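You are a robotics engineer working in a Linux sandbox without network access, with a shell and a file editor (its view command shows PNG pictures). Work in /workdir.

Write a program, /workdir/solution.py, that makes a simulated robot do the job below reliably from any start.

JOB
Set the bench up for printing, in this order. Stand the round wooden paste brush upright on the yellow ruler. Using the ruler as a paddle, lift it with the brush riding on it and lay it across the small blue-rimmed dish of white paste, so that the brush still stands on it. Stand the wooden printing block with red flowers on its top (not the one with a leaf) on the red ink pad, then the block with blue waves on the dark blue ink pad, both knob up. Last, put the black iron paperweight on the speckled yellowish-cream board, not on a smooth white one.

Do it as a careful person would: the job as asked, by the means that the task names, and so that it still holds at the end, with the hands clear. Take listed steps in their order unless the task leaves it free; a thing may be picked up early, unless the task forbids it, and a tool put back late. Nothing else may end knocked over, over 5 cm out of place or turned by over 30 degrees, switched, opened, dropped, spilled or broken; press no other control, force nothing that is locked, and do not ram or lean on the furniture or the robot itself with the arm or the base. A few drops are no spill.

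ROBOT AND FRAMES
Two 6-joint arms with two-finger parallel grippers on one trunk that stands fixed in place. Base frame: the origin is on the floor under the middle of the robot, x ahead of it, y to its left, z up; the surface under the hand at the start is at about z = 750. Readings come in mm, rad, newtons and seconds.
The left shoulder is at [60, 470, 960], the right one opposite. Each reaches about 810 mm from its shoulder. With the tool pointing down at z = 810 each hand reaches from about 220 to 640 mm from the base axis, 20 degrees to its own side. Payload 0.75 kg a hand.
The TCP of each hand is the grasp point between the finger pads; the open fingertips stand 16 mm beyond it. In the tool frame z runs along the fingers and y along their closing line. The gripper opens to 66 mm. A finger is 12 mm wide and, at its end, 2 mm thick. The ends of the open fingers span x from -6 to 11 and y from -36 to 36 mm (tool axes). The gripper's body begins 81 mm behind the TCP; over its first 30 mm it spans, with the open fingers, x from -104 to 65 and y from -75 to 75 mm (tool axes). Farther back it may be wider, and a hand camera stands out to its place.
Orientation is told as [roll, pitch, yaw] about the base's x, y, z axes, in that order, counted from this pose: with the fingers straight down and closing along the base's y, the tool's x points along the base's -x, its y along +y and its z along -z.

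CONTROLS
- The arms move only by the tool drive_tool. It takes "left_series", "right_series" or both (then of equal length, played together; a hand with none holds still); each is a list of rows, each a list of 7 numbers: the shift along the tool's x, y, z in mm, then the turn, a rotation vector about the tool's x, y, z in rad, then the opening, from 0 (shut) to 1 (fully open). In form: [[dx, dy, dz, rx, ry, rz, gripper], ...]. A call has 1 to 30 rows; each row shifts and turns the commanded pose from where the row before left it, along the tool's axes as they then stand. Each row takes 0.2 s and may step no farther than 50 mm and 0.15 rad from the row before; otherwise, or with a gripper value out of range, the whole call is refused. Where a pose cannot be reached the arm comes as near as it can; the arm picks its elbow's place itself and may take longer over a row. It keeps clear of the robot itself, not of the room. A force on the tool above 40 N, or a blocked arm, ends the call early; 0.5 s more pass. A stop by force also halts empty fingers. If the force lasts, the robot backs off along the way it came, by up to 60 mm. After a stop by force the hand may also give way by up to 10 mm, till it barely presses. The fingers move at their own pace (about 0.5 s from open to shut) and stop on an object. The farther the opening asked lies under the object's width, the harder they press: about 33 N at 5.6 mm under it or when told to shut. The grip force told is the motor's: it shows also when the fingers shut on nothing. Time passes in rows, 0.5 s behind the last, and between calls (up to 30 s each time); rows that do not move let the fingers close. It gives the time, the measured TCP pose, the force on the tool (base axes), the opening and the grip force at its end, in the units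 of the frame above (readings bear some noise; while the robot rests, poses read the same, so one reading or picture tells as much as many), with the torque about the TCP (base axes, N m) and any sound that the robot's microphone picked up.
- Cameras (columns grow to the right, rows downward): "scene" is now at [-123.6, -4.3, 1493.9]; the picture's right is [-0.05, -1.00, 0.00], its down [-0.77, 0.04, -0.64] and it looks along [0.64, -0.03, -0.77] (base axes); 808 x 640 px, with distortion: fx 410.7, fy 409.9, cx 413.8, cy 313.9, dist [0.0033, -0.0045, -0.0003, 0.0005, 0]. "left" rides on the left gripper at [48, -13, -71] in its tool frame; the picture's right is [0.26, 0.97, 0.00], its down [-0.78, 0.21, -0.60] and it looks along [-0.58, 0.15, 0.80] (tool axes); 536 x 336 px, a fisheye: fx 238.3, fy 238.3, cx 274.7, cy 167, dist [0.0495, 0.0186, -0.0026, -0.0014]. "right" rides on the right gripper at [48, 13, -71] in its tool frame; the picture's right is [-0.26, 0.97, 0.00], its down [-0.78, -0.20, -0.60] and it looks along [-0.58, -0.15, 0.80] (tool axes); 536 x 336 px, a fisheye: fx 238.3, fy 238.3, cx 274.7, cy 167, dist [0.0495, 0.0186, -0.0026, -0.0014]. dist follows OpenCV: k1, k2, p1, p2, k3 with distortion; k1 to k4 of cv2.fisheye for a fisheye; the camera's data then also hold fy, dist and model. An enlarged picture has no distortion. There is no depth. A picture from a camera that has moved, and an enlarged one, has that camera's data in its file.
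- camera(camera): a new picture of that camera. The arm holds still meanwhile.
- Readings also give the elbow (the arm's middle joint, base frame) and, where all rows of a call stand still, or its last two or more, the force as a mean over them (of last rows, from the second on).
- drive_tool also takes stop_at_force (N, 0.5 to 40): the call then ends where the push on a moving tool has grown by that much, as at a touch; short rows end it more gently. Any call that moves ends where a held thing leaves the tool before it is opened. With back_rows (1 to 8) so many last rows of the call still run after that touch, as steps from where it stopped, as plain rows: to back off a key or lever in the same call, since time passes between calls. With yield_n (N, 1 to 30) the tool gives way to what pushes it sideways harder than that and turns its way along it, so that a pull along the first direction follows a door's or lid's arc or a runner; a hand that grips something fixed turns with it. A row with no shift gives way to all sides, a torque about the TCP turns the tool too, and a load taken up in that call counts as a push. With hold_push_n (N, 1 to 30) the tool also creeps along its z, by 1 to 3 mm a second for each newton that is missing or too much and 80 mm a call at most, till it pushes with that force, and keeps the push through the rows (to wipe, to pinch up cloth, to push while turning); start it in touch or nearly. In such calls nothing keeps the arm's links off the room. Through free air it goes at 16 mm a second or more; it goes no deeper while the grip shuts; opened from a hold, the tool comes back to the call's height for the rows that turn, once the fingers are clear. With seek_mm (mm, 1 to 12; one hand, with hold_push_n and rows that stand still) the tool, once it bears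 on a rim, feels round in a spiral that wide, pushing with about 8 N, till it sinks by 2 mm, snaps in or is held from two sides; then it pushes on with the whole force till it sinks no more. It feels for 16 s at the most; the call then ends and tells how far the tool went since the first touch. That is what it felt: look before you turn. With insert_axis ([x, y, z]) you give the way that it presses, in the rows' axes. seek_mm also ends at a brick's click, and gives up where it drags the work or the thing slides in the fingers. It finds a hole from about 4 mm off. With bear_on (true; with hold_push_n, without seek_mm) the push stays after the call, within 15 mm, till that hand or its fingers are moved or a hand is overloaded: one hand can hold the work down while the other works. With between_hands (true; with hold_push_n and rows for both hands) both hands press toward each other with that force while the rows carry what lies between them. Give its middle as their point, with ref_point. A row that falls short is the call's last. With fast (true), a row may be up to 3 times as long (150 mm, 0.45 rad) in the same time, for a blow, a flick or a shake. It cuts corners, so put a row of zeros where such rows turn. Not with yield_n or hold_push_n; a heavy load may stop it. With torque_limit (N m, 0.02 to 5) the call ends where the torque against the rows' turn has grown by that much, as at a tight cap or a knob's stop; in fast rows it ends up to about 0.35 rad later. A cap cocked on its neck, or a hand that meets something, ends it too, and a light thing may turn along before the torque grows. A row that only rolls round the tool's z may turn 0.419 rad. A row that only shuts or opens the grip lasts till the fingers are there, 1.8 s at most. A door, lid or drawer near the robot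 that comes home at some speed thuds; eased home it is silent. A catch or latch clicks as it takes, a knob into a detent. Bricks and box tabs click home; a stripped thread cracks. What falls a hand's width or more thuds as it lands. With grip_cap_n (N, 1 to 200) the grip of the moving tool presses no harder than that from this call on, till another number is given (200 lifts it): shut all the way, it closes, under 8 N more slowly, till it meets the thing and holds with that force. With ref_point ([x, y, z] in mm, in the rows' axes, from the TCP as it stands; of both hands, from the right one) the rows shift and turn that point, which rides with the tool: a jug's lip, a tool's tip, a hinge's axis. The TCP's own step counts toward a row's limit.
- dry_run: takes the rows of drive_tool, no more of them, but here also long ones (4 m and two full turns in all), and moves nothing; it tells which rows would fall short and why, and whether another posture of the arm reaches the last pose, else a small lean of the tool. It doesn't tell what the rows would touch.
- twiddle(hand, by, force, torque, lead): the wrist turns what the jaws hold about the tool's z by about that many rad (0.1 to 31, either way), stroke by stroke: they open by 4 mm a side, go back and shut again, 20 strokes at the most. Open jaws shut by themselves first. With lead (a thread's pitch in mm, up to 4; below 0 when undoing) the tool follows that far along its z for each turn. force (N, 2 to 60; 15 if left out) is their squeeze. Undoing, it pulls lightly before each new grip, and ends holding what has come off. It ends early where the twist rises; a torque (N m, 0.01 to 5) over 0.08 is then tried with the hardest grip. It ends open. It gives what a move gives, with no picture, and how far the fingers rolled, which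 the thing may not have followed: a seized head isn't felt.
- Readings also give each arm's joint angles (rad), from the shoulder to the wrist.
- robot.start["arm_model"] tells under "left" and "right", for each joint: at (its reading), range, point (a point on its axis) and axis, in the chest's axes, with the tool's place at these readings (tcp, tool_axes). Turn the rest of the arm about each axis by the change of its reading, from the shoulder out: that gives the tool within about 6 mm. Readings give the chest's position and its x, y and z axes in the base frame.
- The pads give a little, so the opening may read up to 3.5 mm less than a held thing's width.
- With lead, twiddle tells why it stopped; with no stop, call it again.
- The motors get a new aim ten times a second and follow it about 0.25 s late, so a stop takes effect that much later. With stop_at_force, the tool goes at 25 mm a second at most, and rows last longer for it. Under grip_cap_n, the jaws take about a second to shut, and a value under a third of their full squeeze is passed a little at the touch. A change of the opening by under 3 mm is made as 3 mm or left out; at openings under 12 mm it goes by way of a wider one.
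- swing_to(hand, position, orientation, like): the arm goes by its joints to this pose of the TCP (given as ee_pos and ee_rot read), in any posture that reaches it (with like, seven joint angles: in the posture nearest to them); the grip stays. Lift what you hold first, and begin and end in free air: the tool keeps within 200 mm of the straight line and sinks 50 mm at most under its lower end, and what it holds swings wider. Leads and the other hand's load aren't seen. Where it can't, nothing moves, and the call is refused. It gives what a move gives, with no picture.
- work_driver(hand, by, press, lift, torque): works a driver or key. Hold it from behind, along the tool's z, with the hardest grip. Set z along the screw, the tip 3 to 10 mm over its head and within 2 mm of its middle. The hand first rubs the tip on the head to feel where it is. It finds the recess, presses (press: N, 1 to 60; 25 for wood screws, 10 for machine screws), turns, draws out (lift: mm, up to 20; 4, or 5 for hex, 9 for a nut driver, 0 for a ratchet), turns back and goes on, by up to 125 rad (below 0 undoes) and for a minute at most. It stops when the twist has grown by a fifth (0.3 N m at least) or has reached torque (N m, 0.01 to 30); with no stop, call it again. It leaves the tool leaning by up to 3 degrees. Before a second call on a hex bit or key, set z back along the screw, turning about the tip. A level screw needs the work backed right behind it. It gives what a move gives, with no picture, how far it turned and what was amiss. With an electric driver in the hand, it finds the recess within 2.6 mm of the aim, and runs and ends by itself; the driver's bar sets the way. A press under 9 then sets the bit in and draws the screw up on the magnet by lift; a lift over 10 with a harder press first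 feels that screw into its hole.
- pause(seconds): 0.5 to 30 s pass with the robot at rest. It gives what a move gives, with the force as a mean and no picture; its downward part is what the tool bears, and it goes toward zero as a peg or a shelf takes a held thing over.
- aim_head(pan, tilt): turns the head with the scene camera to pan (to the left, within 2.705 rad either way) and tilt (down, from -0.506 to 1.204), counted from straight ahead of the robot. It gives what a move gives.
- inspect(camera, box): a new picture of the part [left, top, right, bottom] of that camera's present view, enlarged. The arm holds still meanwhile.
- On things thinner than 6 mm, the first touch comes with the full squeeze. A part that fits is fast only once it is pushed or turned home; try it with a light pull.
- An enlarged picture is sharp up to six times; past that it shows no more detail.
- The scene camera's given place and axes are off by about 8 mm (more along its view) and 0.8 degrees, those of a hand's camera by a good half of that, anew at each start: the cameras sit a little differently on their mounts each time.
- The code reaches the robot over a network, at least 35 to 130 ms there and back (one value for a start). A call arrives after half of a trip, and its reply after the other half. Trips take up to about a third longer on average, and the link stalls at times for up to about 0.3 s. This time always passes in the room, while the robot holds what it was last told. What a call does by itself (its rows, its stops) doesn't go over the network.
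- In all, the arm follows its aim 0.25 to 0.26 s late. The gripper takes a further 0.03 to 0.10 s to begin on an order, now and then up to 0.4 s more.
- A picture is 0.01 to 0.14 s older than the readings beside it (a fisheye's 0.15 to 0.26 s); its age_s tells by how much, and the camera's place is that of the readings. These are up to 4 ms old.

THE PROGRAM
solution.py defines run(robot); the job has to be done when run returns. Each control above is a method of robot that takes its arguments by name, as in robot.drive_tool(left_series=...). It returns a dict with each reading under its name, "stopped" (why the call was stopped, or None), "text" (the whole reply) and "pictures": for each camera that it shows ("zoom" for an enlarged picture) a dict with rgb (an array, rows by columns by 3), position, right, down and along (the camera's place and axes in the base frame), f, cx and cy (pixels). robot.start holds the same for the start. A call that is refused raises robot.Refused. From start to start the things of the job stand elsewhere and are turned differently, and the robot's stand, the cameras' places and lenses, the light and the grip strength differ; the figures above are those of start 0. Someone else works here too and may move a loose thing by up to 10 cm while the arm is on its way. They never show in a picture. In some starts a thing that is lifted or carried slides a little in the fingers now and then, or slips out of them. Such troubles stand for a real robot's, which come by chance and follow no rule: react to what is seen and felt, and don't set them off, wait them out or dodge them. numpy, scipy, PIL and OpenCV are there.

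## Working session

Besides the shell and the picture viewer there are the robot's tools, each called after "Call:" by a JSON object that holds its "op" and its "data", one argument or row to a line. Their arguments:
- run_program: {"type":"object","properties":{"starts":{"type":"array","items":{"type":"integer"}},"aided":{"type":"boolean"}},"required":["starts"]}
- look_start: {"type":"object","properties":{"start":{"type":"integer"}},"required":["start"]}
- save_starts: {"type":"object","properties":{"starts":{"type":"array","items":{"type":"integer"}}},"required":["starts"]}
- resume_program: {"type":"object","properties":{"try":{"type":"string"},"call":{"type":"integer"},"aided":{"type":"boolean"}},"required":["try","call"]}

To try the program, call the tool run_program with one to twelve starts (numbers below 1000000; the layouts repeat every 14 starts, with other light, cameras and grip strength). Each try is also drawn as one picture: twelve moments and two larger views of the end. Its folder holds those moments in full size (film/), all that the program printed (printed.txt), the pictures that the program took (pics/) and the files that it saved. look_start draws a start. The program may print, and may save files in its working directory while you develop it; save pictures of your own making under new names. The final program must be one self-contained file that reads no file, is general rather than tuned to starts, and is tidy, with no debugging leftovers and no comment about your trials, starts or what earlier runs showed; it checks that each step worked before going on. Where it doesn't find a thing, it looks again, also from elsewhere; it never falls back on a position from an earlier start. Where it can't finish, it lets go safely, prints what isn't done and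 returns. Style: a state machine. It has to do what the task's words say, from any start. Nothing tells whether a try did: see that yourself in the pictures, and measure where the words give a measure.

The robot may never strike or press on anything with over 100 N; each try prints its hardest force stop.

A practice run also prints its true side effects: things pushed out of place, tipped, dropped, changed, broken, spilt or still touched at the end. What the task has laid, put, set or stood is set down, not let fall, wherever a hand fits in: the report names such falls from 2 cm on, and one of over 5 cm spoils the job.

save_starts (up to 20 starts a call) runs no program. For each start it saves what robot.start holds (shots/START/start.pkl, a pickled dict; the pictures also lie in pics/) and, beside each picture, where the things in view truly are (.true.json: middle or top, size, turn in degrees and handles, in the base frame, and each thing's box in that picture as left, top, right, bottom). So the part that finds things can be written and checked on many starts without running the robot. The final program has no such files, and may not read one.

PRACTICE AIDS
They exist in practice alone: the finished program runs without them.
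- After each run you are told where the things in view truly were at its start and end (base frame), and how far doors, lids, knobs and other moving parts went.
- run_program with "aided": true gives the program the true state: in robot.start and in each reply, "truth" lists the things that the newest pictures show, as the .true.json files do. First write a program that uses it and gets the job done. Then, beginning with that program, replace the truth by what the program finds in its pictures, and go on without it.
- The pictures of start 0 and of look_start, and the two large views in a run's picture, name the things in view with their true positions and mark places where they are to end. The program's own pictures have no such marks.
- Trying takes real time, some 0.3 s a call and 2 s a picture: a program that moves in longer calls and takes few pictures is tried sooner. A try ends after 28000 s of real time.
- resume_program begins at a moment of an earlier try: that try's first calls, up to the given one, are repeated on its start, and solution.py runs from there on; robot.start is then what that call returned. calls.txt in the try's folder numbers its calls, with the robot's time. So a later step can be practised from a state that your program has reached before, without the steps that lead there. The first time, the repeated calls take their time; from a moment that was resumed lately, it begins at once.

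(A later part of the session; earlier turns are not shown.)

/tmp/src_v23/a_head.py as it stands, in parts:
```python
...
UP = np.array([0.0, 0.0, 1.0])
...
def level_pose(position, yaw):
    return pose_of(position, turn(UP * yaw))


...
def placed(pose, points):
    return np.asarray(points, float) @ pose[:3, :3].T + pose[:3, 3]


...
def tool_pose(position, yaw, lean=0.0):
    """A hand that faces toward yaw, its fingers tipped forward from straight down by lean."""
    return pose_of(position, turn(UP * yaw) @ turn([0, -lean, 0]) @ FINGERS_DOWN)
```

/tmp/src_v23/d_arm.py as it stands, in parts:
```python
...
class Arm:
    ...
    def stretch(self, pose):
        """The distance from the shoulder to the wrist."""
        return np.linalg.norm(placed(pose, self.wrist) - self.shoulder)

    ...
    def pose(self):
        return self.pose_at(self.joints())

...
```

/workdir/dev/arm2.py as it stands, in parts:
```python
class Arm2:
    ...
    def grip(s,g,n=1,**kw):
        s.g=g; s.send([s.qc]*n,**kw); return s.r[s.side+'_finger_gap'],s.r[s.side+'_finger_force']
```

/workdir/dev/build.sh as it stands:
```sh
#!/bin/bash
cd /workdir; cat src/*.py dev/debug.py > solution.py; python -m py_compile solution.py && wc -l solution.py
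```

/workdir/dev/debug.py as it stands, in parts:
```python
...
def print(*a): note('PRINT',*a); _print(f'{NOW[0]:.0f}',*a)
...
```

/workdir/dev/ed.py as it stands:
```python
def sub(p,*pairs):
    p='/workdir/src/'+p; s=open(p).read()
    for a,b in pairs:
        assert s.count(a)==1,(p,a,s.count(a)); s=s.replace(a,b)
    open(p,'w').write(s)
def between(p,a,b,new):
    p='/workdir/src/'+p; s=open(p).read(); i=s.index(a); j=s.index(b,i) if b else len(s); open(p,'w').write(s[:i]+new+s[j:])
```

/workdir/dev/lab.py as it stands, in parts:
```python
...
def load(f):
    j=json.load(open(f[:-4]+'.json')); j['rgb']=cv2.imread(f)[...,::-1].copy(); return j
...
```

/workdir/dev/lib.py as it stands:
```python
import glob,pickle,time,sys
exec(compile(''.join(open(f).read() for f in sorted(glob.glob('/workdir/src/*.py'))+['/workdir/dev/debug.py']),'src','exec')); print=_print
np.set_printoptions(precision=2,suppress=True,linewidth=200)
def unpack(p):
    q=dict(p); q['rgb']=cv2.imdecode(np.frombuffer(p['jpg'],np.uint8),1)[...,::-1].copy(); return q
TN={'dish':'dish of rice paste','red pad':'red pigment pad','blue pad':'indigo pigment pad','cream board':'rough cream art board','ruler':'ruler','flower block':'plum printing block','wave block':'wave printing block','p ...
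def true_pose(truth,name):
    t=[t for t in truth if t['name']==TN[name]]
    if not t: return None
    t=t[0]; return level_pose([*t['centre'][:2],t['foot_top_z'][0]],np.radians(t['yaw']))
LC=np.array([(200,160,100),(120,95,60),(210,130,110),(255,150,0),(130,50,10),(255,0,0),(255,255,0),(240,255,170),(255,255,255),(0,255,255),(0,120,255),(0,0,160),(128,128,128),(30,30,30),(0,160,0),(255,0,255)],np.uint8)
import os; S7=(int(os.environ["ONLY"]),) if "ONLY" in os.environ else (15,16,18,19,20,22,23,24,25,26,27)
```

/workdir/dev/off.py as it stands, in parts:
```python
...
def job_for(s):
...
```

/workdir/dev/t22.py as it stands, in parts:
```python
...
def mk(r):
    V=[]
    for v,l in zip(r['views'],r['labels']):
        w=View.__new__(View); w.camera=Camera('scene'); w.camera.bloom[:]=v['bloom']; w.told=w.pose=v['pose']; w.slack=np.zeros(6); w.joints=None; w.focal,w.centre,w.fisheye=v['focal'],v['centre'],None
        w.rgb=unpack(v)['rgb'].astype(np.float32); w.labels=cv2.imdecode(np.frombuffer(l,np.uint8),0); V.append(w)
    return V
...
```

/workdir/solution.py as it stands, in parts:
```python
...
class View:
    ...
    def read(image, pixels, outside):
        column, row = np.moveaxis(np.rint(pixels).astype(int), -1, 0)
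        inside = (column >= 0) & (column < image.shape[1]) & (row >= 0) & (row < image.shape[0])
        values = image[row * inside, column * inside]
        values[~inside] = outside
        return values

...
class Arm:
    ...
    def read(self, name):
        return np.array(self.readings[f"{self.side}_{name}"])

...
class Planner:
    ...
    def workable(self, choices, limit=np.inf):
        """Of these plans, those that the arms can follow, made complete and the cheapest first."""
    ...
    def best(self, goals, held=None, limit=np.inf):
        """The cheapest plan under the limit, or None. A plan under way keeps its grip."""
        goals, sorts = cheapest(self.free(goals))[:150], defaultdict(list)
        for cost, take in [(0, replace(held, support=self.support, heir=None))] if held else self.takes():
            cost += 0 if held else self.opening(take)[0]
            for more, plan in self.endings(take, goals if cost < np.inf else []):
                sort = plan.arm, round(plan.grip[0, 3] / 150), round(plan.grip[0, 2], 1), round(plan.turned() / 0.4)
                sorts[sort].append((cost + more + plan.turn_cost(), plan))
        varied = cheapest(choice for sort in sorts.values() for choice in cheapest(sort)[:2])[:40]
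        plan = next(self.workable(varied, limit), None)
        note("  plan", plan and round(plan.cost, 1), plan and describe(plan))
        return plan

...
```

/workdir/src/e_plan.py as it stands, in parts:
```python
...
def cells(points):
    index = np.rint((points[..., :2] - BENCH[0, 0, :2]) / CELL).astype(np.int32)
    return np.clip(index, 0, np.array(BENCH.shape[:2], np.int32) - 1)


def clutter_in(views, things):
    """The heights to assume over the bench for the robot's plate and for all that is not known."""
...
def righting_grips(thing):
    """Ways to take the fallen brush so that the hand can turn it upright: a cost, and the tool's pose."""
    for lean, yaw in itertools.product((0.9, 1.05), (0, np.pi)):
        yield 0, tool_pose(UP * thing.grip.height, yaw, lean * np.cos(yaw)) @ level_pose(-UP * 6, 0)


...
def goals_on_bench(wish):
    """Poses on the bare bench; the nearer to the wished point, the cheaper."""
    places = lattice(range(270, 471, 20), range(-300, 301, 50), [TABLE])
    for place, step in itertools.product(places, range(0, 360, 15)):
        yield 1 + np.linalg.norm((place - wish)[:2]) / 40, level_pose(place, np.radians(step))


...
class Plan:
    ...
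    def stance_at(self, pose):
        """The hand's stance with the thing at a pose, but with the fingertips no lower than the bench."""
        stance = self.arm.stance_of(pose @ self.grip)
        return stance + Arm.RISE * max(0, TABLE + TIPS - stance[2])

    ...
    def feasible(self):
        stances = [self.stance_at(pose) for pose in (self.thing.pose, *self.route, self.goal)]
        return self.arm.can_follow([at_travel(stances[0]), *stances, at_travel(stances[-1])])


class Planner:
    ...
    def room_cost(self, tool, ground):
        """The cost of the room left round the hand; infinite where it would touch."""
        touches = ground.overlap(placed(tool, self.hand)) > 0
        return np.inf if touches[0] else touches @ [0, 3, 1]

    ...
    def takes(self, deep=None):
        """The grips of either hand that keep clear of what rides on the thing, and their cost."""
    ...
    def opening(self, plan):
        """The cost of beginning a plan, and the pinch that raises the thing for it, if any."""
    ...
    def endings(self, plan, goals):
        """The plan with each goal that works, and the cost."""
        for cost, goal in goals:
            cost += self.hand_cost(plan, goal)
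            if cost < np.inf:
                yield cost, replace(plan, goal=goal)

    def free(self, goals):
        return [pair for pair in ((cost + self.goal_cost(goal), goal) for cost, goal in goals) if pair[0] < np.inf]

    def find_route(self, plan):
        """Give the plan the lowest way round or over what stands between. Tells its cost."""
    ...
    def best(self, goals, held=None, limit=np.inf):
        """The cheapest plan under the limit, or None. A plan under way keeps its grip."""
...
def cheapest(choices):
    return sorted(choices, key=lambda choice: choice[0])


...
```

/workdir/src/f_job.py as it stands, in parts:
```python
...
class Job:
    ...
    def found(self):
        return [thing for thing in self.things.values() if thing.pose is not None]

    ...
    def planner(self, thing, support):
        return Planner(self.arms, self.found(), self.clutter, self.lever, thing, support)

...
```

```bash
cd /workdir; grep -E "plan|DRY|fallen|STOP" runs/023_*/log.txt | cut -c1-220; cd dev; cat > t23.py <<'E'
import sys; sys.argv=sys.argv[:1]
from off import *
from t22 import mk
for d in ('023_start154','023_start157'):
    r=pickle.load(open(f'/workdir/runs/{d}/rec.pkl','rb'))[-1]; J,_=job_for(15); J.tiles=mk(r)
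    for t in J.things.values(): t.pose=r['poses'][t.name]
    J.clutter=clutter_in(J.tiles,J.found()); P=J.planner(J.brush,None); goals=cheapest(P.free(goals_on_bench(J.brush.position)))[:150]
    for c,take in P.takes():
        tool=J.brush.pose@take.grip; a=take.arm
        E=cheapest(P.endings(take,goals))
        print(d,a.side,take.stance_at(J.brush.pose),'stretch %.0f'%a.stretch(tool),'room',P.room_cost(tool,P.ground),'open %.1f'%P.opening(take)[0],len(E),'ok',sum(P.find_route(p)<np.inf and p.feasible() for _,p in E[:8]))
    print(P.best(goals_on_bench(J.brush.position)) is not None)
E
python t23.py
```

```text
runs/023_start154/log.txt: 187.4     fallen 0.9
runs/023_start154/log.txt: 187.4   plan None None
runs/023_start154/log.txt: 187.4 PRINT no plan
runs/023_start155/log.txt: 184.6     fallen 0.88
runs/023_start155/log.txt: 184.6   plan 18.0 brush l lean-0.57 tw1.6,1.6 s461,492 h19 n2 STOP[390. 150.] 45
runs/023_start155/log.txt: 279.0     fallen 0.88
runs/023_start155/log.txt: 279.0   plan 18.1 brush l lean0.57 tw0.4,1.7 s342,490 h19 n2 STOP[430. 150.] -120
runs/023_start155/log.txt: 377.1     fallen 0.93
runs/023_start155/log.txt: 377.1   plan 17.0 brush l lean-0.57 tw-1.5,-1.4 s488,471 h19 n2 STOP[410. 150.] -120
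runs/023_start157/log.txt: 190.1     fallen 0.97
runs/023_start157/log.txt: 190.1   plan 20.7 brush l lean-0.57 tw1.2,1.3 s463,386 h19 n2 STOP[350. 200.] 30
runs/023_start157/log.txt: 285.7     fallen 0.87
runs/023_start157/log.txt: 285.7   plan 17.4 brush l lean0.57 tw-0.3,-1.1 s257,507 h19 n2 STOP[350. 200.] 75
runs/023_start157/log.txt: 392.5     fallen 0.9
runs/023_start157/log.txt: 392.5   plan None None
runs/023_start157/log.txt: 392.5 PRINT no plan
023_start154 left [ -0.68 527.98 773.07   1.54  -0.72] stretch 549 room inf open inf 89 ok 6
023_start154 left [ -0.68 527.98 773.07  -1.6    0.72] stretch 549 room inf open inf 79 ok 6
023_start154 left [ -0.68 527.96 773.61   1.55  -0.57] stretch 542 room inf open inf 87 ok 4
023_start154 left [ -0.68 527.96 773.61  -1.6    0.57] stretch 542 room inf open inf 68 ok 6
023_start154 right [  0.98 733.37 773.07  -0.11  -0.72] stretch 865 room inf open inf 40 ok 0
023_start154 right [  0.98 733.37 773.07   3.03   0.72] stretch 865 room inf open inf 29 ok 0
023_start154 right [  0.98 732.66 773.61  -0.11  -0.57] stretch 840 room inf open inf 44 ok 0
023_start154 right [  0.98 732.66 773.61   3.03   0.57] stretch 840 room inf open inf 33 ok 0
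False
023_start157 left [ -0.93 329.41 773.07  -1.24  -0.72] stretch 395 room inf open inf 124 ok 6
023_start157 left [ -0.93 329.41 773.07   1.91   0.72] stretch 395 room inf open inf 97 ok 8
023_start157 left [ -0.93 329.17 773.61  -1.24  -0.57] stretch 379 room inf open inf 93 ok 7
023_start157 left [ -0.93 329.17 773.61   1.9    0.57] stretch 379 room inf open inf 89 ok 8
023_start157 right [  1.29 703.84 773.07   2.83  -0.72] stretch 581 room inf open inf 0 ok 0
023_start157 right [  1.29 703.84 773.07  -0.31   0.72] stretch 581 room inf open inf 0 ok 0
023_start157 right [  1.29 704.53 773.61   2.83  -0.57] stretch 603 room inf open inf 1 ok 0
023_start157 right [  1.29 704.53 773.61  -0.31   0.57] stretch 603 room inf open inf 0 ok 0
False
```

```bash
cd /workdir/dev; cat > tmp.py <<'E'
from ed import *
sub('e_plan.py',("""    for lean, yaw in itertools.product((0.9, 1.05), (0, np.pi)):
        yield 0, tool_pose(UP * thing.grip.height, yaw, lean * np.cos(yaw)) @ level_pose(-UP * 6, 0)
""","""    for cost, yaw, lean in ((0, 0, 0.9), (0, 0, 1.05), (2, 0, 1.2), (1, np.pi, -0.9), (1, np.pi, -1.05)):
        yield cost, tool_pose(UP * thing.grip.height, yaw, lean) @ level_pose(-UP * 6, 0)
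"""))
E
python tmp.py; python t23.py | grep -v right; grep -n "calls\|drive\|inspect" ../runs/018_start134/calls.txt | awk '$2>290 && $2<316' | tail -8;  grep -E "PRINT|state" ../runs/018_start134/log.txt | tail -8; cd ..; dev/build.sh
```

```text
023_start154 left [ -0.68 527.98 773.07   1.54  -0.72] stretch 549 room inf open inf 89 ok 6
023_start154 left [ -0.68 527.96 773.61   1.55  -0.57] stretch 542 room inf open inf 87 ok 4
023_start154 left [ -0.68 527.94 774.04   1.55  -0.42] stretch 536 room inf open inf 83 ok 3
023_start154 left [ -0.68 527.98 773.07  -1.6    0.72] stretch 549 room inf open inf 79 ok 6
023_start154 left [ -0.68 527.96 773.61  -1.6    0.57] stretch 542 room inf open inf 68 ok 6
False
023_start157 left [ -0.93 329.41 773.07  -1.24  -0.72] stretch 395 room inf open inf 124 ok 6
023_start157 left [ -0.93 329.17 773.61  -1.24  -0.57] stretch 379 room inf open inf 93 ok 7
023_start157 left [ -0.93 328.92 774.04  -1.24  -0.42] stretch 364 room inf open inf 67 ok 5
023_start157 left [ -0.93 329.41 773.07   1.91   0.72] stretch 395 room inf open inf 97 ok 8
023_start157 left [ -0.93 329.17 773.61   1.9    0.57] stretch 379 room inf open inf 89 ok 8
False
195:195 301.7 s drive_tool
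196:196 303.1 s drive_tool
197:197 304.8 s drive_tool
198:198 306.6 s drive_tool
199:199 312.0 s drive_tool
201:201 312.9 s inspect
202:202 313.1 s inspect
203:203 313.2 s inspect
 312.9 state withdraw
 312.9 state survey
 312.9 state choose
 312.9 PRINT after drop {'round pas': ([338.0, -49.0, 775.0], 85), 'ruler': ([423.0, -67.0, 778.0], 10)} found 8
 312.9 state look_around
 424.1 state choose
 424.1 state finish
 424.1 PRINT Not done: the brush on the ruler; the flower block on the red pad; the wave block on the blue pad; the paperweight on the cream board.
1594 solution.py
```

```bash
cd /workdir/dev; cat >> t23.py <<'E'
    take=[t for c,t in P.takes()][2]; pts=placed(J.brush.pose@take.grip,P.hand); r_,c_=cells(pts).T; o=P.ground.heights[r_,c_,0]-pts[:,2]; print('BLOCK',pts[o>0].round().tolist()[:6],o[o>0].round()[:6])
E
python t23.py | grep BLOCK
```

```text
BLOCK [[499.0, 117.0, 763.0], [507.0, 116.0, 770.0], [501.0, 110.0, 774.0], [514.0, 116.0, 777.0], [508.0, 108.0, 782.0], [500.0, 99.0, 787.0]] [25. 18. 14. 11.  6.  1.]
BLOCK [[181.0, 221.0, 805.0], [179.0, 218.0, 812.0], [176.0, 214.0, 818.0], [186.0, 228.0, 826.0], [174.0, 210.0, 825.0], [184.0, 225.0, 833.0]] [33. 26. 20. 12. 13.  5.]
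```

Call:
{"op": "resume_program", "data": {
  "try": "018_start134",
  "call": 200,
  "aided": true
}}

```text
start 134: the program ran to its end; ended at 572 s after 150 calls; force stops 0; side effects: paste brush tipped; picture: runs/024_start134/film.png
truly, at the start (base frame, mm): round paste brush middle [415.0, 174.0, 797.0], turned -150.0 degrees; ruler middle [283.0, -113.0, 751.0], turned 81.0 degrees; dish of rice paste middle [448.0, -63.0, 761.0], turned -131.0 degrees; plum printing block middle [268.0, -373.0, 786.0], turned 145.0 degrees; red pigment pad middle [413.0, -357.0, 759.0], turned -160.0 degrees; wave printing block middle [423.0, -237.0, 786.0], turned -92.0 degrees; indigo pigment pad middle [540.0, -210.0, 759.0], turned -90.0 degrees; iron paperweight middle [309.0, 103.0, 770.0], turned -93.0 degrees; rough cream art board middle [555.0, 210.0, 751.0], turned -88.0 degrees; sponge middle [550.0, 65.0, 766.0]; kitchen scale tare button middle [624.0, -225.0, 769.0], slid to -0.0 (shut 0.0, open 2.0)
truly, at the end (base frame, mm): round paste brush middle [338.0, -49.0, 775.0], turned -8.0 degrees; ruler middle [423.0, -67.0, 778.0], turned 14.0 degrees; dish of rice paste middle [448.0, -63.0, 761.0], turned -131.0 degrees; plum printing block middle [268.0, -373.0, 786.0], turned 145.0 degrees; red pigment pad middle [413.0, -357.0, 759.0], turned -160.0 degrees; wave printing block middle [423.0, -237.0, 786.0], turned -92.0 degrees; indigo pigment pad middle [540.0, -210.0, 759.0], turned -90.0 degrees; iron paperweight middle [309.0, 103.0, 770.0], turned -93.0 degrees; rough cream art board middle [555.0, 210.0, 751.0], turned -88.0 degrees; pink cards in an open sleeve middle [320.0, -650.0, 751.0], turned -90.0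 degrees; blue wave gift box lid middle [540.0, -640.0, 779.0], turned -88.0 degrees; blue wave gift box middle [540.0, -640.0, 770.0], turned -88.0 degrees; wave paper offcut middle [540.0, 625.0, 750.0], turned -6.0 degrees; blank art board middle [560.0, 510.0, 751.0], turned -87.0 degrees; cream pulp coaster middle [540.0, 720.0, 751.0], turned -85.0 degrees; blank art board middle [560.0, 360.0, 751.0], turned -92.0 degrees
truly, parts that move: kitchen scale tare button slides from 0 (shut) to 2 (open) mm: -0 at the start, -0 to -0 on the way, -0 at the end; right bench drawer slides from 0 (shut) to 360 (open) mm: 0 at the start, 0 to 0 on the way, 0 at the end; middle bench drawer slides from 0 (shut) to 360 (open) mm: 0 at the start, 0 to 0 on the way, 0 at the end; sealer arm turns from -28 (shut) to 0 (open) degrees: -28 at the start, -28 to -28 on the way, -28 at the end; sealer timer dial turns from -60 (shut) to 60 (open) degrees: -60 at the start, -60 to -60 on the way, -60 at the end
571 Not done: the brush on the ruler; the flower block on the red pad; the wave block on the blue pad; the paperweight on the cream board.
```

```bash
cd /workdir; tail -18 runs/024_start134/log.txt | cut -c1-160; cd dev; sed -e "s/('023_start154','023_start157')/('018_start134',)/; s/\[-1\]; J,_/; r=[x for x in r if x['tag']=='drop'][-1]; J,_/; s/for t in J.things.values(): t.pose=r\['poses'\]\[t.name\]/for t in J.things.values(): t.pose=r['poses'].get(t.name)\n    J.seek_fallen_brush(); print(J.ruler.position)/" t23.py > t24.py; python t24.py
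```

```text
 430.0 state choose
 430.0 state look_around
 571.2     locate dish 0.87 0.72 26 0 [-1.7 -0.2  0. ]
 571.2     locate red pad 1.0 1.0 36 0 [-3.2  0.3  0. ]
 571.2     locate blue pad 0.98 0.78 36 0 [-2.9  0.1  0. ]
 571.2     locate cream board 1.0 1.0 40 0 [-1.2 -0.3  0. ]
 571.2     locate ruler 0.92 0.88 70 6 [25.3  4.7 22. ]
 571.2     locate flower block 0.87 0.89 32 0 [-2.5  0.1  0. ]
 571.2     locate wave block 0.95 0.89 32 0 [-2.5 -0.1  0. ]
 571.2     locate paperweight 0.98 1.0 24 0 [-2.4 -0.4  0. ]
 571.2     unseen brush 0.71
 571.2     unseen brush 0.68
 571.2     fallen 0.88
 571.2 state choose
 571.2 STEP the brush on the ruler
 571.2   plan None None
 571.2 state finish
 571.2 PRINT Not done: the brush on the ruler; the flower block on the red pad; the wave block on the blue pad; the paperweight on the cream board.
[448.7  -61.88 772.  ]
018_start134 left [ -1.1  610.37 773.07  -0.53  -0.72] stretch 728 room inf open inf 82 ok 0
018_start134 left [ -1.1  609.75 773.61  -0.53  -0.57] stretch 705 room inf open inf 67 ok 0
018_start134 left [ -1.1  609.07 774.04  -0.53  -0.42] stretch 680 room inf open inf 45 ok 0
018_start134 left [ -1.1  610.37 773.07   2.61   0.72] stretch 728 room inf open inf 48 ok 0
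018_start134 left [ -1.1  609.75 773.61   2.61   0.57] stretch 705 room inf open inf 44 ok 0
018_start134 right [  0.96 483.85 773.07  -2.59  -0.72] stretch 380 room inf open inf 80 ok 3
018_start134 right [  0.96 484.46 773.61  -2.59  -0.57] stretch 397 room inf open inf 65 ok 3
018_start134 right [  0.96 485.14 774.04  -2.59  -0.42] stretch 418 room inf open inf 56 ok 1
018_start134 right [  0.96 483.85 773.07   0.55   0.72] stretch 380 room inf open inf 45 ok 8
018_start134 right [  0.96 484.46 773.61   0.55   0.57] stretch 397 room inf open inf 42 ok 8
False
BLOCK [[363.0, -73.0, 757.0], [366.0, -74.0, 757.0], [364.0, -67.0, 759.0], [367.0, -67.0, 759.0], [364.0, -59.0, 763.0], [367.0, -59.0, 763.0]] [18. 18. 16. 16. 12. 12.]
```

```bash
cd /workdir; cat > dev/final.sh <<'E'
#!/bin/bash
# final build: no debug lines
cd /workdir; cat src/*.py | grep -vE '^\s*(note|probe)\(' | python -c "
import sys,re
s=sys.stdin.read()
s=s.replace('''        plan = next(self.workable(varied, limit), None)
        return plan
''','''        return next(self.workable(varied, limit), None)
''')
s=re.sub(r'\n{4,}','\n\n\n',s); s=re.sub(r'\n+(# -{10,} )',r'\n\n\n\1',s)
open('solution.py','w').write(s.rstrip()+'\n')"
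python -m py_compile solution.py && wc -l solution.py; awk 'length>120{print FILENAME": "FNR": too long"}' solution.py; grep -nE "note\(|probe\(|truth|open\(|TRUTH" solution.py
E
chmod +x dev/final.sh; dev/final.sh; python -m pyflakes solution.py 2>&1 | head; python - <<'E'
import ast,re,collections
src=open('/workdir/solution.py').read(); tree=ast.parse(src)
words=collections.Counter(re.findall(r'[A-Za-z_]\w*',src))
for n in ast.walk(tree):
    if isinstance(n,(ast.FunctionDef,ast.ClassDef)) and words[n.name]<2: print('unused def',n.name)
    if isinstance(n,ast.FunctionDef):
        st={x.id for x in ast.walk(n) if isinstance(x,ast.Name) and isinstance(x.ctx,ast.Store)}|{a.arg for a in n.args.args}; ld={x.id for x in ast.walk(n) if isinstance(x,ast.Name) and isinstance(x.ctx,ast.Load)}
        if st-ld-{'_','self'}: print(n.name,st-ld-{'_','self'})
for n in tree.body:
    if isinstance(n,ast.Assign):
        for x in ast.walk(n.targets[0]):
            if isinstance(x,ast.Name) and words[x.id]<2: print('unused const',x.id)
print([w for w in set(re.findall(r'self\.(\w+)',src)) if words[w]<2])
E
rm -rf /tmp/src_v23; cp -r src /tmp/src_v23
```

```text
1516 solution.py
python3.13: No module named pyflakes
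unused def __str__
[]
```

Call:
{"op": "run_program", "data": {
  "starts": [210,211,212,213,214,215,216]
}}

```text
start 210: the program ran to its end; ended at 483 s after 329 calls; force stops 0; side effects: none; picture: runs/025_start210/film.png
truly, at the start (base frame, mm): round paste brush middle [416.0, 229.0, 797.0], turned 147.0 degrees; ruler middle [320.0, -50.0, 751.0], turned -90.0 degrees; dish of rice paste middle [406.0, -27.0, 761.0], turned 89.0 degrees; plum printing block middle [275.0, -265.0, 786.0], turned 169.0 degrees; red pigment pad middle [536.0, -335.0, 759.0], turned 156.0 degrees; wave printing block middle [435.0, -198.0, 786.0], turned -100.0 degrees; indigo pigment pad middle [540.0, -160.0, 759.0], turned -90.0 degrees; iron paperweight middle [291.0, 166.0, 770.0], turned -134.0 degrees; rough cream art board middle [575.0, 253.0, 751.0], turned 90.0 degrees; sponge middle [550.0, 115.0, 766.0]; kitchen scale tare button middle [624.0, -175.0, 769.0], slid to -0.0 (shut 0.0, open 2.0); blank art board middle [560.0, 410.0, 751.0], turned -92.0 degrees; rinsing bowl middle [730.0, 130.0, 784.0], turned -90.0 degrees
truly, at the end (base frame, mm): round paste brush middle [407.0, -27.0, 822.0], turned 132.0 degrees; ruler middle [408.0, -27.0, 773.0], turned -104.0 degrees; dish of rice paste middle [406.0, -27.0, 761.0], turned 89.0 degrees; plum printing block middle [534.0, -334.0, 804.0], turned 156.0 degrees; red pigment pad middle [536.0, -335.0, 759.0], turned 156.0 degrees; wave printing block middle [539.0, -160.0, 804.0], turned -92.0 degrees; indigo pigment pad middle [540.0, -160.0, 759.0], turned -90.0 degrees; iron paperweight middle [577.0, 254.0, 772.0], turned -134.0 degrees; rough cream art board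 middle [575.0, 253.0, 751.0], turned 90.0 degrees; pink cards in an open sleeve middle [320.0, -600.0, 751.0], turned -90.0 degrees; blue wave gift box lid middle [540.0, -590.0, 779.0], turned -88.0 degrees; blue wave gift box middle [540.0, -590.0, 770.0], turned -88.0 degrees; blank art board middle [560.0, 560.0, 751.0], turned -87.0 degrees; wave paper offcut middle [540.0, 675.0, 750.0], turned -6.0 degrees; blank art board middle [560.0, 410.0, 751.0], turned -92.0 degrees; cream pulp coaster middle [540.0, 770.0, 751.0], turned -85.0 degrees
truly, parts that move: kitchen scale tare button slides from 0 (shut) to 2 (open) mm: -0 at the start, -0 to -0 on the way, -0 at the end; sealer arm turns from -28 (shut) to 0 (open) degrees: -28 at the start, -28 to -28 on the way, -28 at the end; sealer timer dial turns from -60 (shut) to 60 (open) degrees: -60 at the start, -60 to -60 on the way, -60 at the end; right bench drawer slides from 0 (shut) to 360 (open) mm: 0 at the start, 0 to 0 on the way, 0 at the end
The bench is set up.

start 211: the program ran to its end; ended at 506 s after 330 calls; force stops 0; side effects: none; picture: runs/025_start211/film.png
truly, at the start (base frame, mm): round paste brush middle [422.0, 121.0, 797.0], turned 146.0 degrees; ruler middle [320.0, 18.0, 751.0], turned 95.0 degrees; dish of rice paste middle [450.0, 19.0, 761.0], turned -81.0 degrees; plum printing block middle [337.0, -239.0, 786.0], turned -152.0 degrees; red pigment pad middle [512.0, -306.0, 759.0], turned -140.0 degrees; wave printing block middle [394.0, -116.0, 786.0], turned -99.0 degrees; indigo pigment pad middle [540.0, -110.0, 759.0], turned -90.0 degrees; iron paperweight middle [234.0, 124.0, 770.0], turned -34.0 degrees; rough cream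 art board middle [415.0, 300.0, 751.0], turned 178.0 degrees; sponge middle [550.0, 165.0, 766.0]; rinsing bowl middle [730.0, 180.0, 784.0], turned -90.0 degrees; blank art board middle [560.0, 460.0, 751.0], turned -92.0 degrees; kitchen scale tare button middle [624.0, -125.0, 769.0], slid to -0.0 (shut 0.0, open 2.0)
truly, at the end (base frame, mm): round paste brush middle [452.0, 18.0, 822.0], turned -123.0 degrees; ruler middle [451.0, 20.0, 773.0], turned -164.0 degrees; dish of rice paste middle [450.0, 19.0, 761.0], turned -81.0 degrees; plum printing block middle [511.0, -307.0, 804.0], turned -140.0 degrees; red pigment pad middle [512.0, -306.0, 759.0], turned -140.0 degrees; wave printing block middle [540.0, -110.0, 804.0], turned -90.0 degrees; indigo pigment pad middle [540.0, -110.0, 759.0], turned -90.0 degrees; iron paperweight middle [416.0, 299.0, 772.0], turned -36.0 degrees; rough cream art board middle [415.0, 300.0, 751.0], turned 178.0 degrees; pink cards in an open sleeve middle [320.0, -550.0, 751.0], turned -90.0 degrees; blue wave gift box lid middle [540.0, -540.0, 779.0], turned -88.0 degrees; blue wave gift box middle [540.0, -540.0, 770.0], turned -88.0 degrees; blank art board middle [560.0, 610.0, 751.0], turned -87.0 degrees; blank art board middle [560.0, 460.0, 751.0], turned -92.0 degrees; wave paper offcut middle [540.0, 725.0, 750.0], turned -6.0 degrees; cream pulp coaster middle [540.0, 820.0, 751.0], turned -85.0 degrees
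truly, parts that move: kitchen scale tare button slides from 0 (shut) to 2 (open) mm: -0 at the start, -0 to -0 on the way, -0 at the end; middle bench drawer slides from 0 (shut) to 360 (open) mm: 0 at the start, 0 to 0 on the way, 0 at the end; sealer arm turns from -28 (shut) to 0 (open) degrees: -28 at the start, -28 to -28 on the way, -28 at the end; sealer timer dial turns from -60 (shut) to 60 (open) degrees: -60 at the start, -60 to -60 on the way, -60 at the end; right bench drawer slides from 0 (shut) to 360 (open) mm: 0 at the start, 0 to 0 on the way, 0 at the end
The bench is set up.

start 212: the program ran to its end; ended at 709 s after 516 calls; force stops 0; side effects: none; picture: runs/025_start212/film.png
truly, at the start (base frame, mm): round paste brush middle [403.0, 55.0, 797.0], turned 14.0 degrees; ruler middle [273.0, -37.0, 751.0], turned -116.0 degrees; dish of rice paste middle [527.0, -22.0, 761.0], turned 171.0 degrees; plum printing block middle [307.0, -309.0, 786.0], turned 2.0 degrees; red pigment pad middle [474.0, -328.0, 759.0], turned 114.0 degrees; wave printing block middle [408.0, -152.0, 786.0], turned -32.0 degrees; indigo pigment pad middle [521.0, -162.0, 759.0], turned 0.0 degrees; iron paperweight middle [327.0, 196.0, 770.0], turned -156.0 degrees; rough cream art board middle [487.0, 259.0, 751.0], turned 163.0 degrees; sponge middle [550.0, 115.0, 766.0]; kitchen scale tare button middle [624.0, -175.0, 769.0], slid to -0.0 (shut 0.0, open 2.0); blue wave gift box lid middle [540.0, -590.0, 779.0], turned -88.0 degrees; pink cards in an open sleeve middle [320.0, -600.0, 751.0], turned -90.0 degrees; kitchen scale middle [710.0, -120.0, 759.0], turned -90.0 degrees; blue wave gift box middle [540.0, -590.0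, 770.0], turned -88.0 degrees
truly, at the end (base frame, mm): round paste brush middle [527.0, -22.0, 822.0], turned -77.0 degrees; ruler middle [529.0, -22.0, 773.0], turned 15.0 degrees; dish of rice paste middle [527.0, -22.0, 761.0], turned 171.0 degrees; plum printing block middle [474.0, -329.0, 804.0], turned 26.0 degrees; red pigment pad middle [474.0, -328.0, 759.0], turned 114.0 degrees; wave printing block middle [522.0, -163.0, 804.0], turned -1.0 degrees; indigo pigment pad middle [521.0, -162.0, 759.0], turned 0.0 degrees; iron paperweight middle [488.0, 259.0, 772.0], turned -144.0 degrees; rough cream art board middle [487.0, 259.0, 751.0], turned 163.0 degrees; pink cards in an open sleeve middle [320.0, -600.0, 751.0], turned -90.0 degrees; blue wave gift box lid middle [540.0, -590.0, 779.0], turned -88.0 degrees; blue wave gift box middle [540.0, -590.0, 770.0], turned -88.0 degrees; blank art board middle [560.0, 560.0, 751.0], turned -87.0 degrees; wave paper offcut middle [540.0, 675.0, 750.0], turned -6.0 degrees; blank art board middle [560.0, 410.0, 751.0], turned -92.0 degrees; cream pulp coaster middle [540.0, 770.0, 751.0], turned -85.0 degrees
truly, parts that move: kitchen scale tare button slides from 0 (shut) to 2 (open) mm: -0 at the start, -0 to -0 on the way, -0 at the end; middle bench drawer slides from 0 (shut) to 360 (open) mm: 0 at the start, 0 to 0 on the way, 0 at the end; right bench drawer slides from 0 (shut) to 360 (open) mm: 0 at the start, 0 to 0 on the way, 0 at the end; sealer arm turns from -28 (shut) to 0 (open) degrees: -28 at the start, -28 to -28 on the way, -28 at the end; sealer timer dial turns from -60 (shut) to 60 (open) degrees: -60 at the start, -60 to -60 on the way, -60 at the end
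In state carry: stopped in row 1 (right hand): the held thing left the tool; the commanded pose is now the measured one
In state redirect: the hand does not hold the ruler
In state approach: the ruler is not where it was
In state carry: stopped in row 1 (left hand): the held thing left the tool; the commanded pose is now the measured one
In state redirect: the hand does not hold the paperweight
The bench is set up.

start 213: the program ran to its end; ended at 586 s after 404 calls; force stops 0; side effects: none; picture: runs/025_start213/film.png
truly, at the start (base frame, mm): round paste brush middle [363.0, 190.0, 797.0], turned 7.0 degrees; ruler middle [258.0, -38.0, 751.0], turned 80.0 degrees; dish of rice paste middle [388.0, 55.0, 761.0], turned -162.0 degrees; plum printing block middle [346.0, -323.0, 786.0], turned 46.0 degrees; red pigment pad middle [511.0, -266.0, 759.0], turned -6.0 degrees; wave printing block middle [351.0, -192.0, 786.0], turned 68.0 degrees; indigo pigment pad middle [540.0, -110.0, 759.0], turned -90.0 degrees; iron paperweight middle [411.0, 302.0, 770.0], turned 155.0 degrees; rough cream art board middle [555.0, 310.0, 751.0], turned -88.0 degrees; sponge middle [550.0, 165.0, 766.0]; kitchen scale tare button middle [624.0, -125.0, 769.0], slid to -0.0 (shut 0.0, open 2.0)
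truly, at the end (base frame, mm): round paste brush middle [385.0, 55.0, 822.0], turned 12.0 degrees; ruler middle [388.0, 55.0, 773.0], turned 95.0 degrees; dish of rice paste middle [388.0, 55.0, 761.0], turned -162.0 degrees; plum printing block middle [512.0, -266.0, 804.0], turned 84.0 degrees; red pigment pad middle [511.0, -266.0, 759.0], turned -6.0 degrees; wave printing block middle [538.0, -109.0, 804.0], turned 90.0 degrees; indigo pigment pad middle [540.0, -110.0, 759.0], turned -90.0 degrees; iron paperweight middle [556.0, 309.0, 772.0], turned 157.0 degrees; rough cream art board middle [555.0, 310.0, 751.0], turned -88.0 degrees; pink cards in an open sleeve middle [320.0, -550.0, 751.0], turned -90.0 degrees; blue wave gift box lid middle [540.0, -540.0, 779.0], turned -88.0 degrees; blue wave gift box middle [540.0, -540.0, 770.0], turned -88.0 degrees; blank art board middle [560.0, 610.0, 751.0], turned -87.0 degrees; blank art board middle [560.0, 460.0, 751.0], turned -92.0 degrees; wave paper offcut middle [540.0, 725.0, 750.0], turned -6.0 degrees; cream pulp coaster middle [540.0, 820.0, 751.0], turned -85.0 degrees
truly, parts that move: kitchen scale tare button slides from 0 (shut) to 2 (open) mm: -0 at the start, -0 to -0 on the way, -0 at the end; middle bench drawer slides from 0 (shut) to 360 (open) mm: 0 at the start, 0 to 0 on the way, 0 at the end; right bench drawer slides from 0 (shut) to 360 (open) mm: 0 at the start, 0 to 0 on the way, 0 at the end; sealer arm turns from -28 (shut) to 0 (open) degrees: -28 at the start, -28 to -28 on the way, -28 at the end; sealer timer dial turns from -60 (shut) to 60 (open) degrees: -60 at the start, -60 to -60 on the way, -60 at the end
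The bench is set up.

start 214: the program ran to its end; ended at 671 s after 472 calls; force stops 0; side effects: none; picture: runs/025_start214/film.png
truly, at the start (base frame, mm): round paste brush middle [458.0, 63.0, 797.0], turned -131.0 degrees; ruler middle [334.0, -134.0, 751.0], turned 101.0 degrees; dish of rice paste middle [468.0, -53.0, 761.0], turned -3.0 degrees; plum printing block middle [408.0, -374.0, 786.0], turned 124.0 degrees; red pigment pad middle [592.0, -300.0, 759.0], turned -19.0 degrees; wave printing block middle [433.0, -206.0, 786.0], turned 171.0 degrees; indigo pigment pad middle [590.0, -160.0, 759.0], turned -90.0 degrees; iron paperweight middle [319.0, 183.0, 770.0], turned -64.0 degrees; rough cream art board middle [604.0, 241.0, 751.0], turned 102.0 degrees; kitchen scale tare button middle [674.0, -175.0, 769.0], slid to -0.0 (shut 0.0, open 2.0); sponge middle [600.0, 115.0, 766.0]; blue wave gift box lid middle [590.0, -590.0, 779.0], turned -88.0 degrees; right bench drawer middle [478.0, -364.0, 630.0], slid to 0.0 (shut 0.0, open 360.0); blue wave gift box middle [590.0, -590.0, 770.0], turned -88.0 degrees; pink cards in an open sleeve middle [370.0, -600.0, 751.0], turned -90.0 degrees; sealer arm middle [850.0, -477.0, 894.0], turned to -28.0 degrees (shut -28.0, open 0.0)
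truly, at the end (base frame, mm): round paste brush middle [471.0, -62.0, 822.0], turned -59.0 degrees; ruler middle [469.0, -55.0, 773.0], turned 175.0 degrees; dish of rice paste middle [468.0, -53.0, 761.0], turned -3.0 degrees; plum printing block middle [594.0, -300.0, 804.0], turned 161.0 degrees; red pigment pad middle [592.0, -300.0, 759.0], turned -19.0 degrees; wave printing block middle [589.0, -160.0, 804.0], turned 180.0 degrees; indigo pigment pad middle [590.0, -160.0, 759.0], turned -90.0 degrees; iron paperweight middle [607.0, 240.0, 772.0], turned -66.0 degrees; rough cream art board middle [604.0, 241.0, 751.0], turned 102.0 degrees; pink cards in an open sleeve middle [370.0, -600.0, 751.0], turned -90.0 degrees; blue wave gift box lid middle [590.0, -590.0, 779.0], turned -88.0 degrees; blue wave gift box middle [590.0, -590.0, 770.0], turned -88.0 degrees; blank art board middle [610.0, 560.0, 751.0], turned -87.0 degrees; wave paper offcut middle [590.0, 675.0, 750.0], turned -6.0 degrees; blank art board middle [610.0, 410.0, 751.0], turned -92.0 degrees; cream pulp coaster middle [590.0, 770.0, 751.0], turned -85.0 degrees
truly, parts that move: kitchen scale tare button slides from 0 (shut) to 2 (open) mm: -0 at the start, -0 to -0 on the way, -0 at the end; right bench drawer slides from 0 (shut) to 360 (open) mm: 0 at the start, 0 to 0 on the way, 0 at the end; sealer arm turns from -28 (shut) to 0 (open) degrees: -28 at the start, -28 to -28 on the way, -28 at the end; middle bench drawer slides from 0 (shut) to 360 (open) mm: 0 at the start, 0 to 0 on the way, 0 at the end
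In state approach: the ruler is not where it was
The bench is set up.

start 215: the program ran to its end; ended at 561 s after 411 calls; force stops 0; side effects: none; picture: runs/025_start215/film.png
truly, at the start (base frame, mm): round paste brush middle [388.0, 4.0, 797.0], turned -59.0 degrees; ruler middle [309.0, -157.0, 751.0], turned 87.0 degrees; dish of rice paste middle [501.0, -61.0, 761.0], turned 122.0 degrees; plum printing block middle [276.0, -387.0, 786.0], turned -15.0 degrees; red pigment pad middle [442.0, -422.0, 759.0], turned -91.0 degrees; wave printing block middle [396.0, -210.0, 786.0], turned 65.0 degrees; indigo pigment pad middle [521.0, -236.0, 759.0], turned -104.0 degrees; iron paperweight middle [266.0, 103.0, 770.0], turned -106.0 degrees; rough cream art board middle [498.0, 198.0, 751.0], turned 77.0 degrees; sponge middle [550.0, 65.0, 766.0]; kitchen scale tare button middle [624.0, -225.0, 769.0], slid to -0.0 (shut 0.0, open 2.0); pink cards in an open sleeve middle [320.0, -650.0, 751.0], turned -90.0 degrees; blue wave gift box lid middle [540.0, -640.0, 779.0], turned -88.0 degrees; blue wave gift box middle [540.0, -640.0, 770.0], turned -88.0 degrees; rinsing bowl middle [730.0, 80.0, 784.0], turned -90.0 degrees; kitchen scale middle [710.0, -170.0, 759.0], turned -90.0 degrees
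truly, at the end (base frame, mm): round paste brush middle [502.0, -60.0, 822.0], turned -135.0 degrees; ruler middle [501.0, -62.0, 773.0], turned 15.0 degrees; dish of rice paste middle [501.0, -61.0, 761.0], turned 122.0 degrees; plum printing block middle [440.0, -422.0, 804.0], turned -1.0 degrees; red pigment pad middle [442.0, -422.0, 759.0], turned -91.0 degrees; wave printing block middle [521.0, -237.0, 804.0], turned 76.0 degrees; indigo pigment pad middle [521.0, -236.0, 759.0], turned -104.0 degrees; iron paperweight middle [499.0, 198.0, 772.0], turned -108.0 degrees; rough cream art board middle [498.0, 198.0, 751.0], turned 77.0 degrees; pink cards in an open sleeve middle [320.0, -650.0, 751.0], turned -90.0 degrees; blue wave gift box lid middle [540.0, -640.0, 779.0], turned -88.0 degrees; blue wave gift box middle [540.0, -640.0, 770.0], turned -88.0 degrees; wave paper offcut middle [540.0, 625.0, 750.0], turned -6.0 degrees; blank art board middle [560.0, 510.0, 751.0], turned -87.0 degrees; cream pulp coaster middle [540.0, 720.0, 751.0], turned -85.0 degrees; blank art board middle [560.0, 360.0, 751.0], turned -92.0 degrees
truly, parts that move: kitchen scale tare button slides from 0 (shut) to 2 (open) mm: -0 at the start, -0 to -0 on the way, -0 at the end; right bench drawer slides from 0 (shut) to 360 (open) mm: 0 at the start, 0 to 0 on the way, 0 at the end; middle bench drawer slides from 0 (shut) to 360 (open) mm: 0 at the start, 0 to 0 on the way, 0 at the end; sealer arm turns from -28 (shut) to 0 (open) degrees: -28 at the start, -28 to -28 on the way, -28 at the end
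The bench is set up.

start 216: the program ran to its end; ended at 464 s after 332 calls; force stops 0; side effects: none; picture: runs/025_start216/film.png
truly, at the start (base frame, mm): round paste brush middle [375.0, -78.0, 797.0], turned -108.0 degrees; ruler middle [311.0, -66.0, 751.0], turned 88.0 degrees; dish of rice paste middle [520.0, -71.0, 761.0], turned -162.0 degrees; plum printing block middle [306.0, -400.0, 786.0], turned -112.0 degrees; red pigment pad middle [527.0, -403.0, 759.0], turned 169.0 degrees; wave printing block middle [391.0, -245.0, 786.0], turned 71.0 degrees; indigo pigment pad middle [540.0, -210.0, 759.0], turned -90.0 degrees; iron paperweight middle [393.0, 56.0, 770.0], turned 33.0 degrees; rough cream art board middle [483.0, 207.0, 751.0], turned 62.0 degrees; sponge middle [550.0, 65.0, 766.0]; kitchen scale tare button middle [624.0, -225.0, 769.0], slid to -0.0 (shut 0.0, open 2.0); kitchen scale middle [710.0, -170.0, 759.0], turned -90.0 degrees; blue wave gift box lid middle [540.0, -640.0, 779.0], turned -88.0 degrees; blue wave gift box middle [540.0, -640.0, 770.0], turned -88.0 degrees; pink cards in an open sleeve middle [320.0, -650.0, 751.0], turned -90.0 degrees; rinsing bowl middle [730.0, 80.0, 784.0], turned -90.0 degrees
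truly, at the end (base frame, mm): round paste brush middle [524.0, -69.0, 822.0], turned -168.0 degrees; ruler middle [521.0, -71.0, 773.0], turned 30.0 degrees; dish of rice paste middle [520.0, -71.0, 761.0], turned -162.0 degrees; plum printing block middle [528.0, -404.0, 804.0], turned -101.0 degrees; red pigment pad middle [527.0, -403.0, 759.0], turned 169.0 degrees; wave printing block middle [540.0, -212.0, 804.0], turned 89.0 degrees; indigo pigment pad middle [540.0, -210.0, 759.0], turned -90.0 degrees; iron paperweight middle [482.0, 208.0, 772.0], turned 34.0 degrees; rough cream art board middle [483.0, 207.0, 751.0], turned 62.0 degrees; pink cards in an open sleeve middle [320.0, -650.0, 751.0], turned -90.0 degrees; blue wave gift box lid middle [540.0, -640.0, 779.0], turned -88.0 degrees; blue wave gift box middle [540.0, -640.0, 770.0], turned -88.0 degrees; wave paper offcut middle [540.0, 625.0, 750.0], turned -6.0 degrees; blank art board middle [560.0, 510.0, 751.0], turned -87.0 degrees; cream pulp coaster middle [540.0, 720.0, 751.0], turned -85.0 degrees; blank art board middle [560.0, 360.0, 751.0], turned -92.0 degrees
truly, parts that move: kitchen scale tare button slides from 0 (shut) to 2 (open) mm: -0 at the start, -0 to -0 on the way, -0 at the end; sealer arm turns from -28 (shut) to 0 (open) degrees: -28 at the start, -28 to -28 on the way, -28 at the end; sealer timer dial turns from -60 (shut) to 60 (open) degrees: -60 at the start, -60 to -60 on the way, -60 at the end; right bench drawer slides from 0 (shut) to 360 (open) mm: 0 at the start, 0 to 0 on the way, 0 at the end; middle bench drawer slides from 0 (shut) to 360 (open) mm: 0 at the start, 0 to 0 on the way, 0 at the end
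The bench is set up.
```

```bash
cd /workdir; cp solution.py /tmp/final_v23.py
```

```text
(no output)
```

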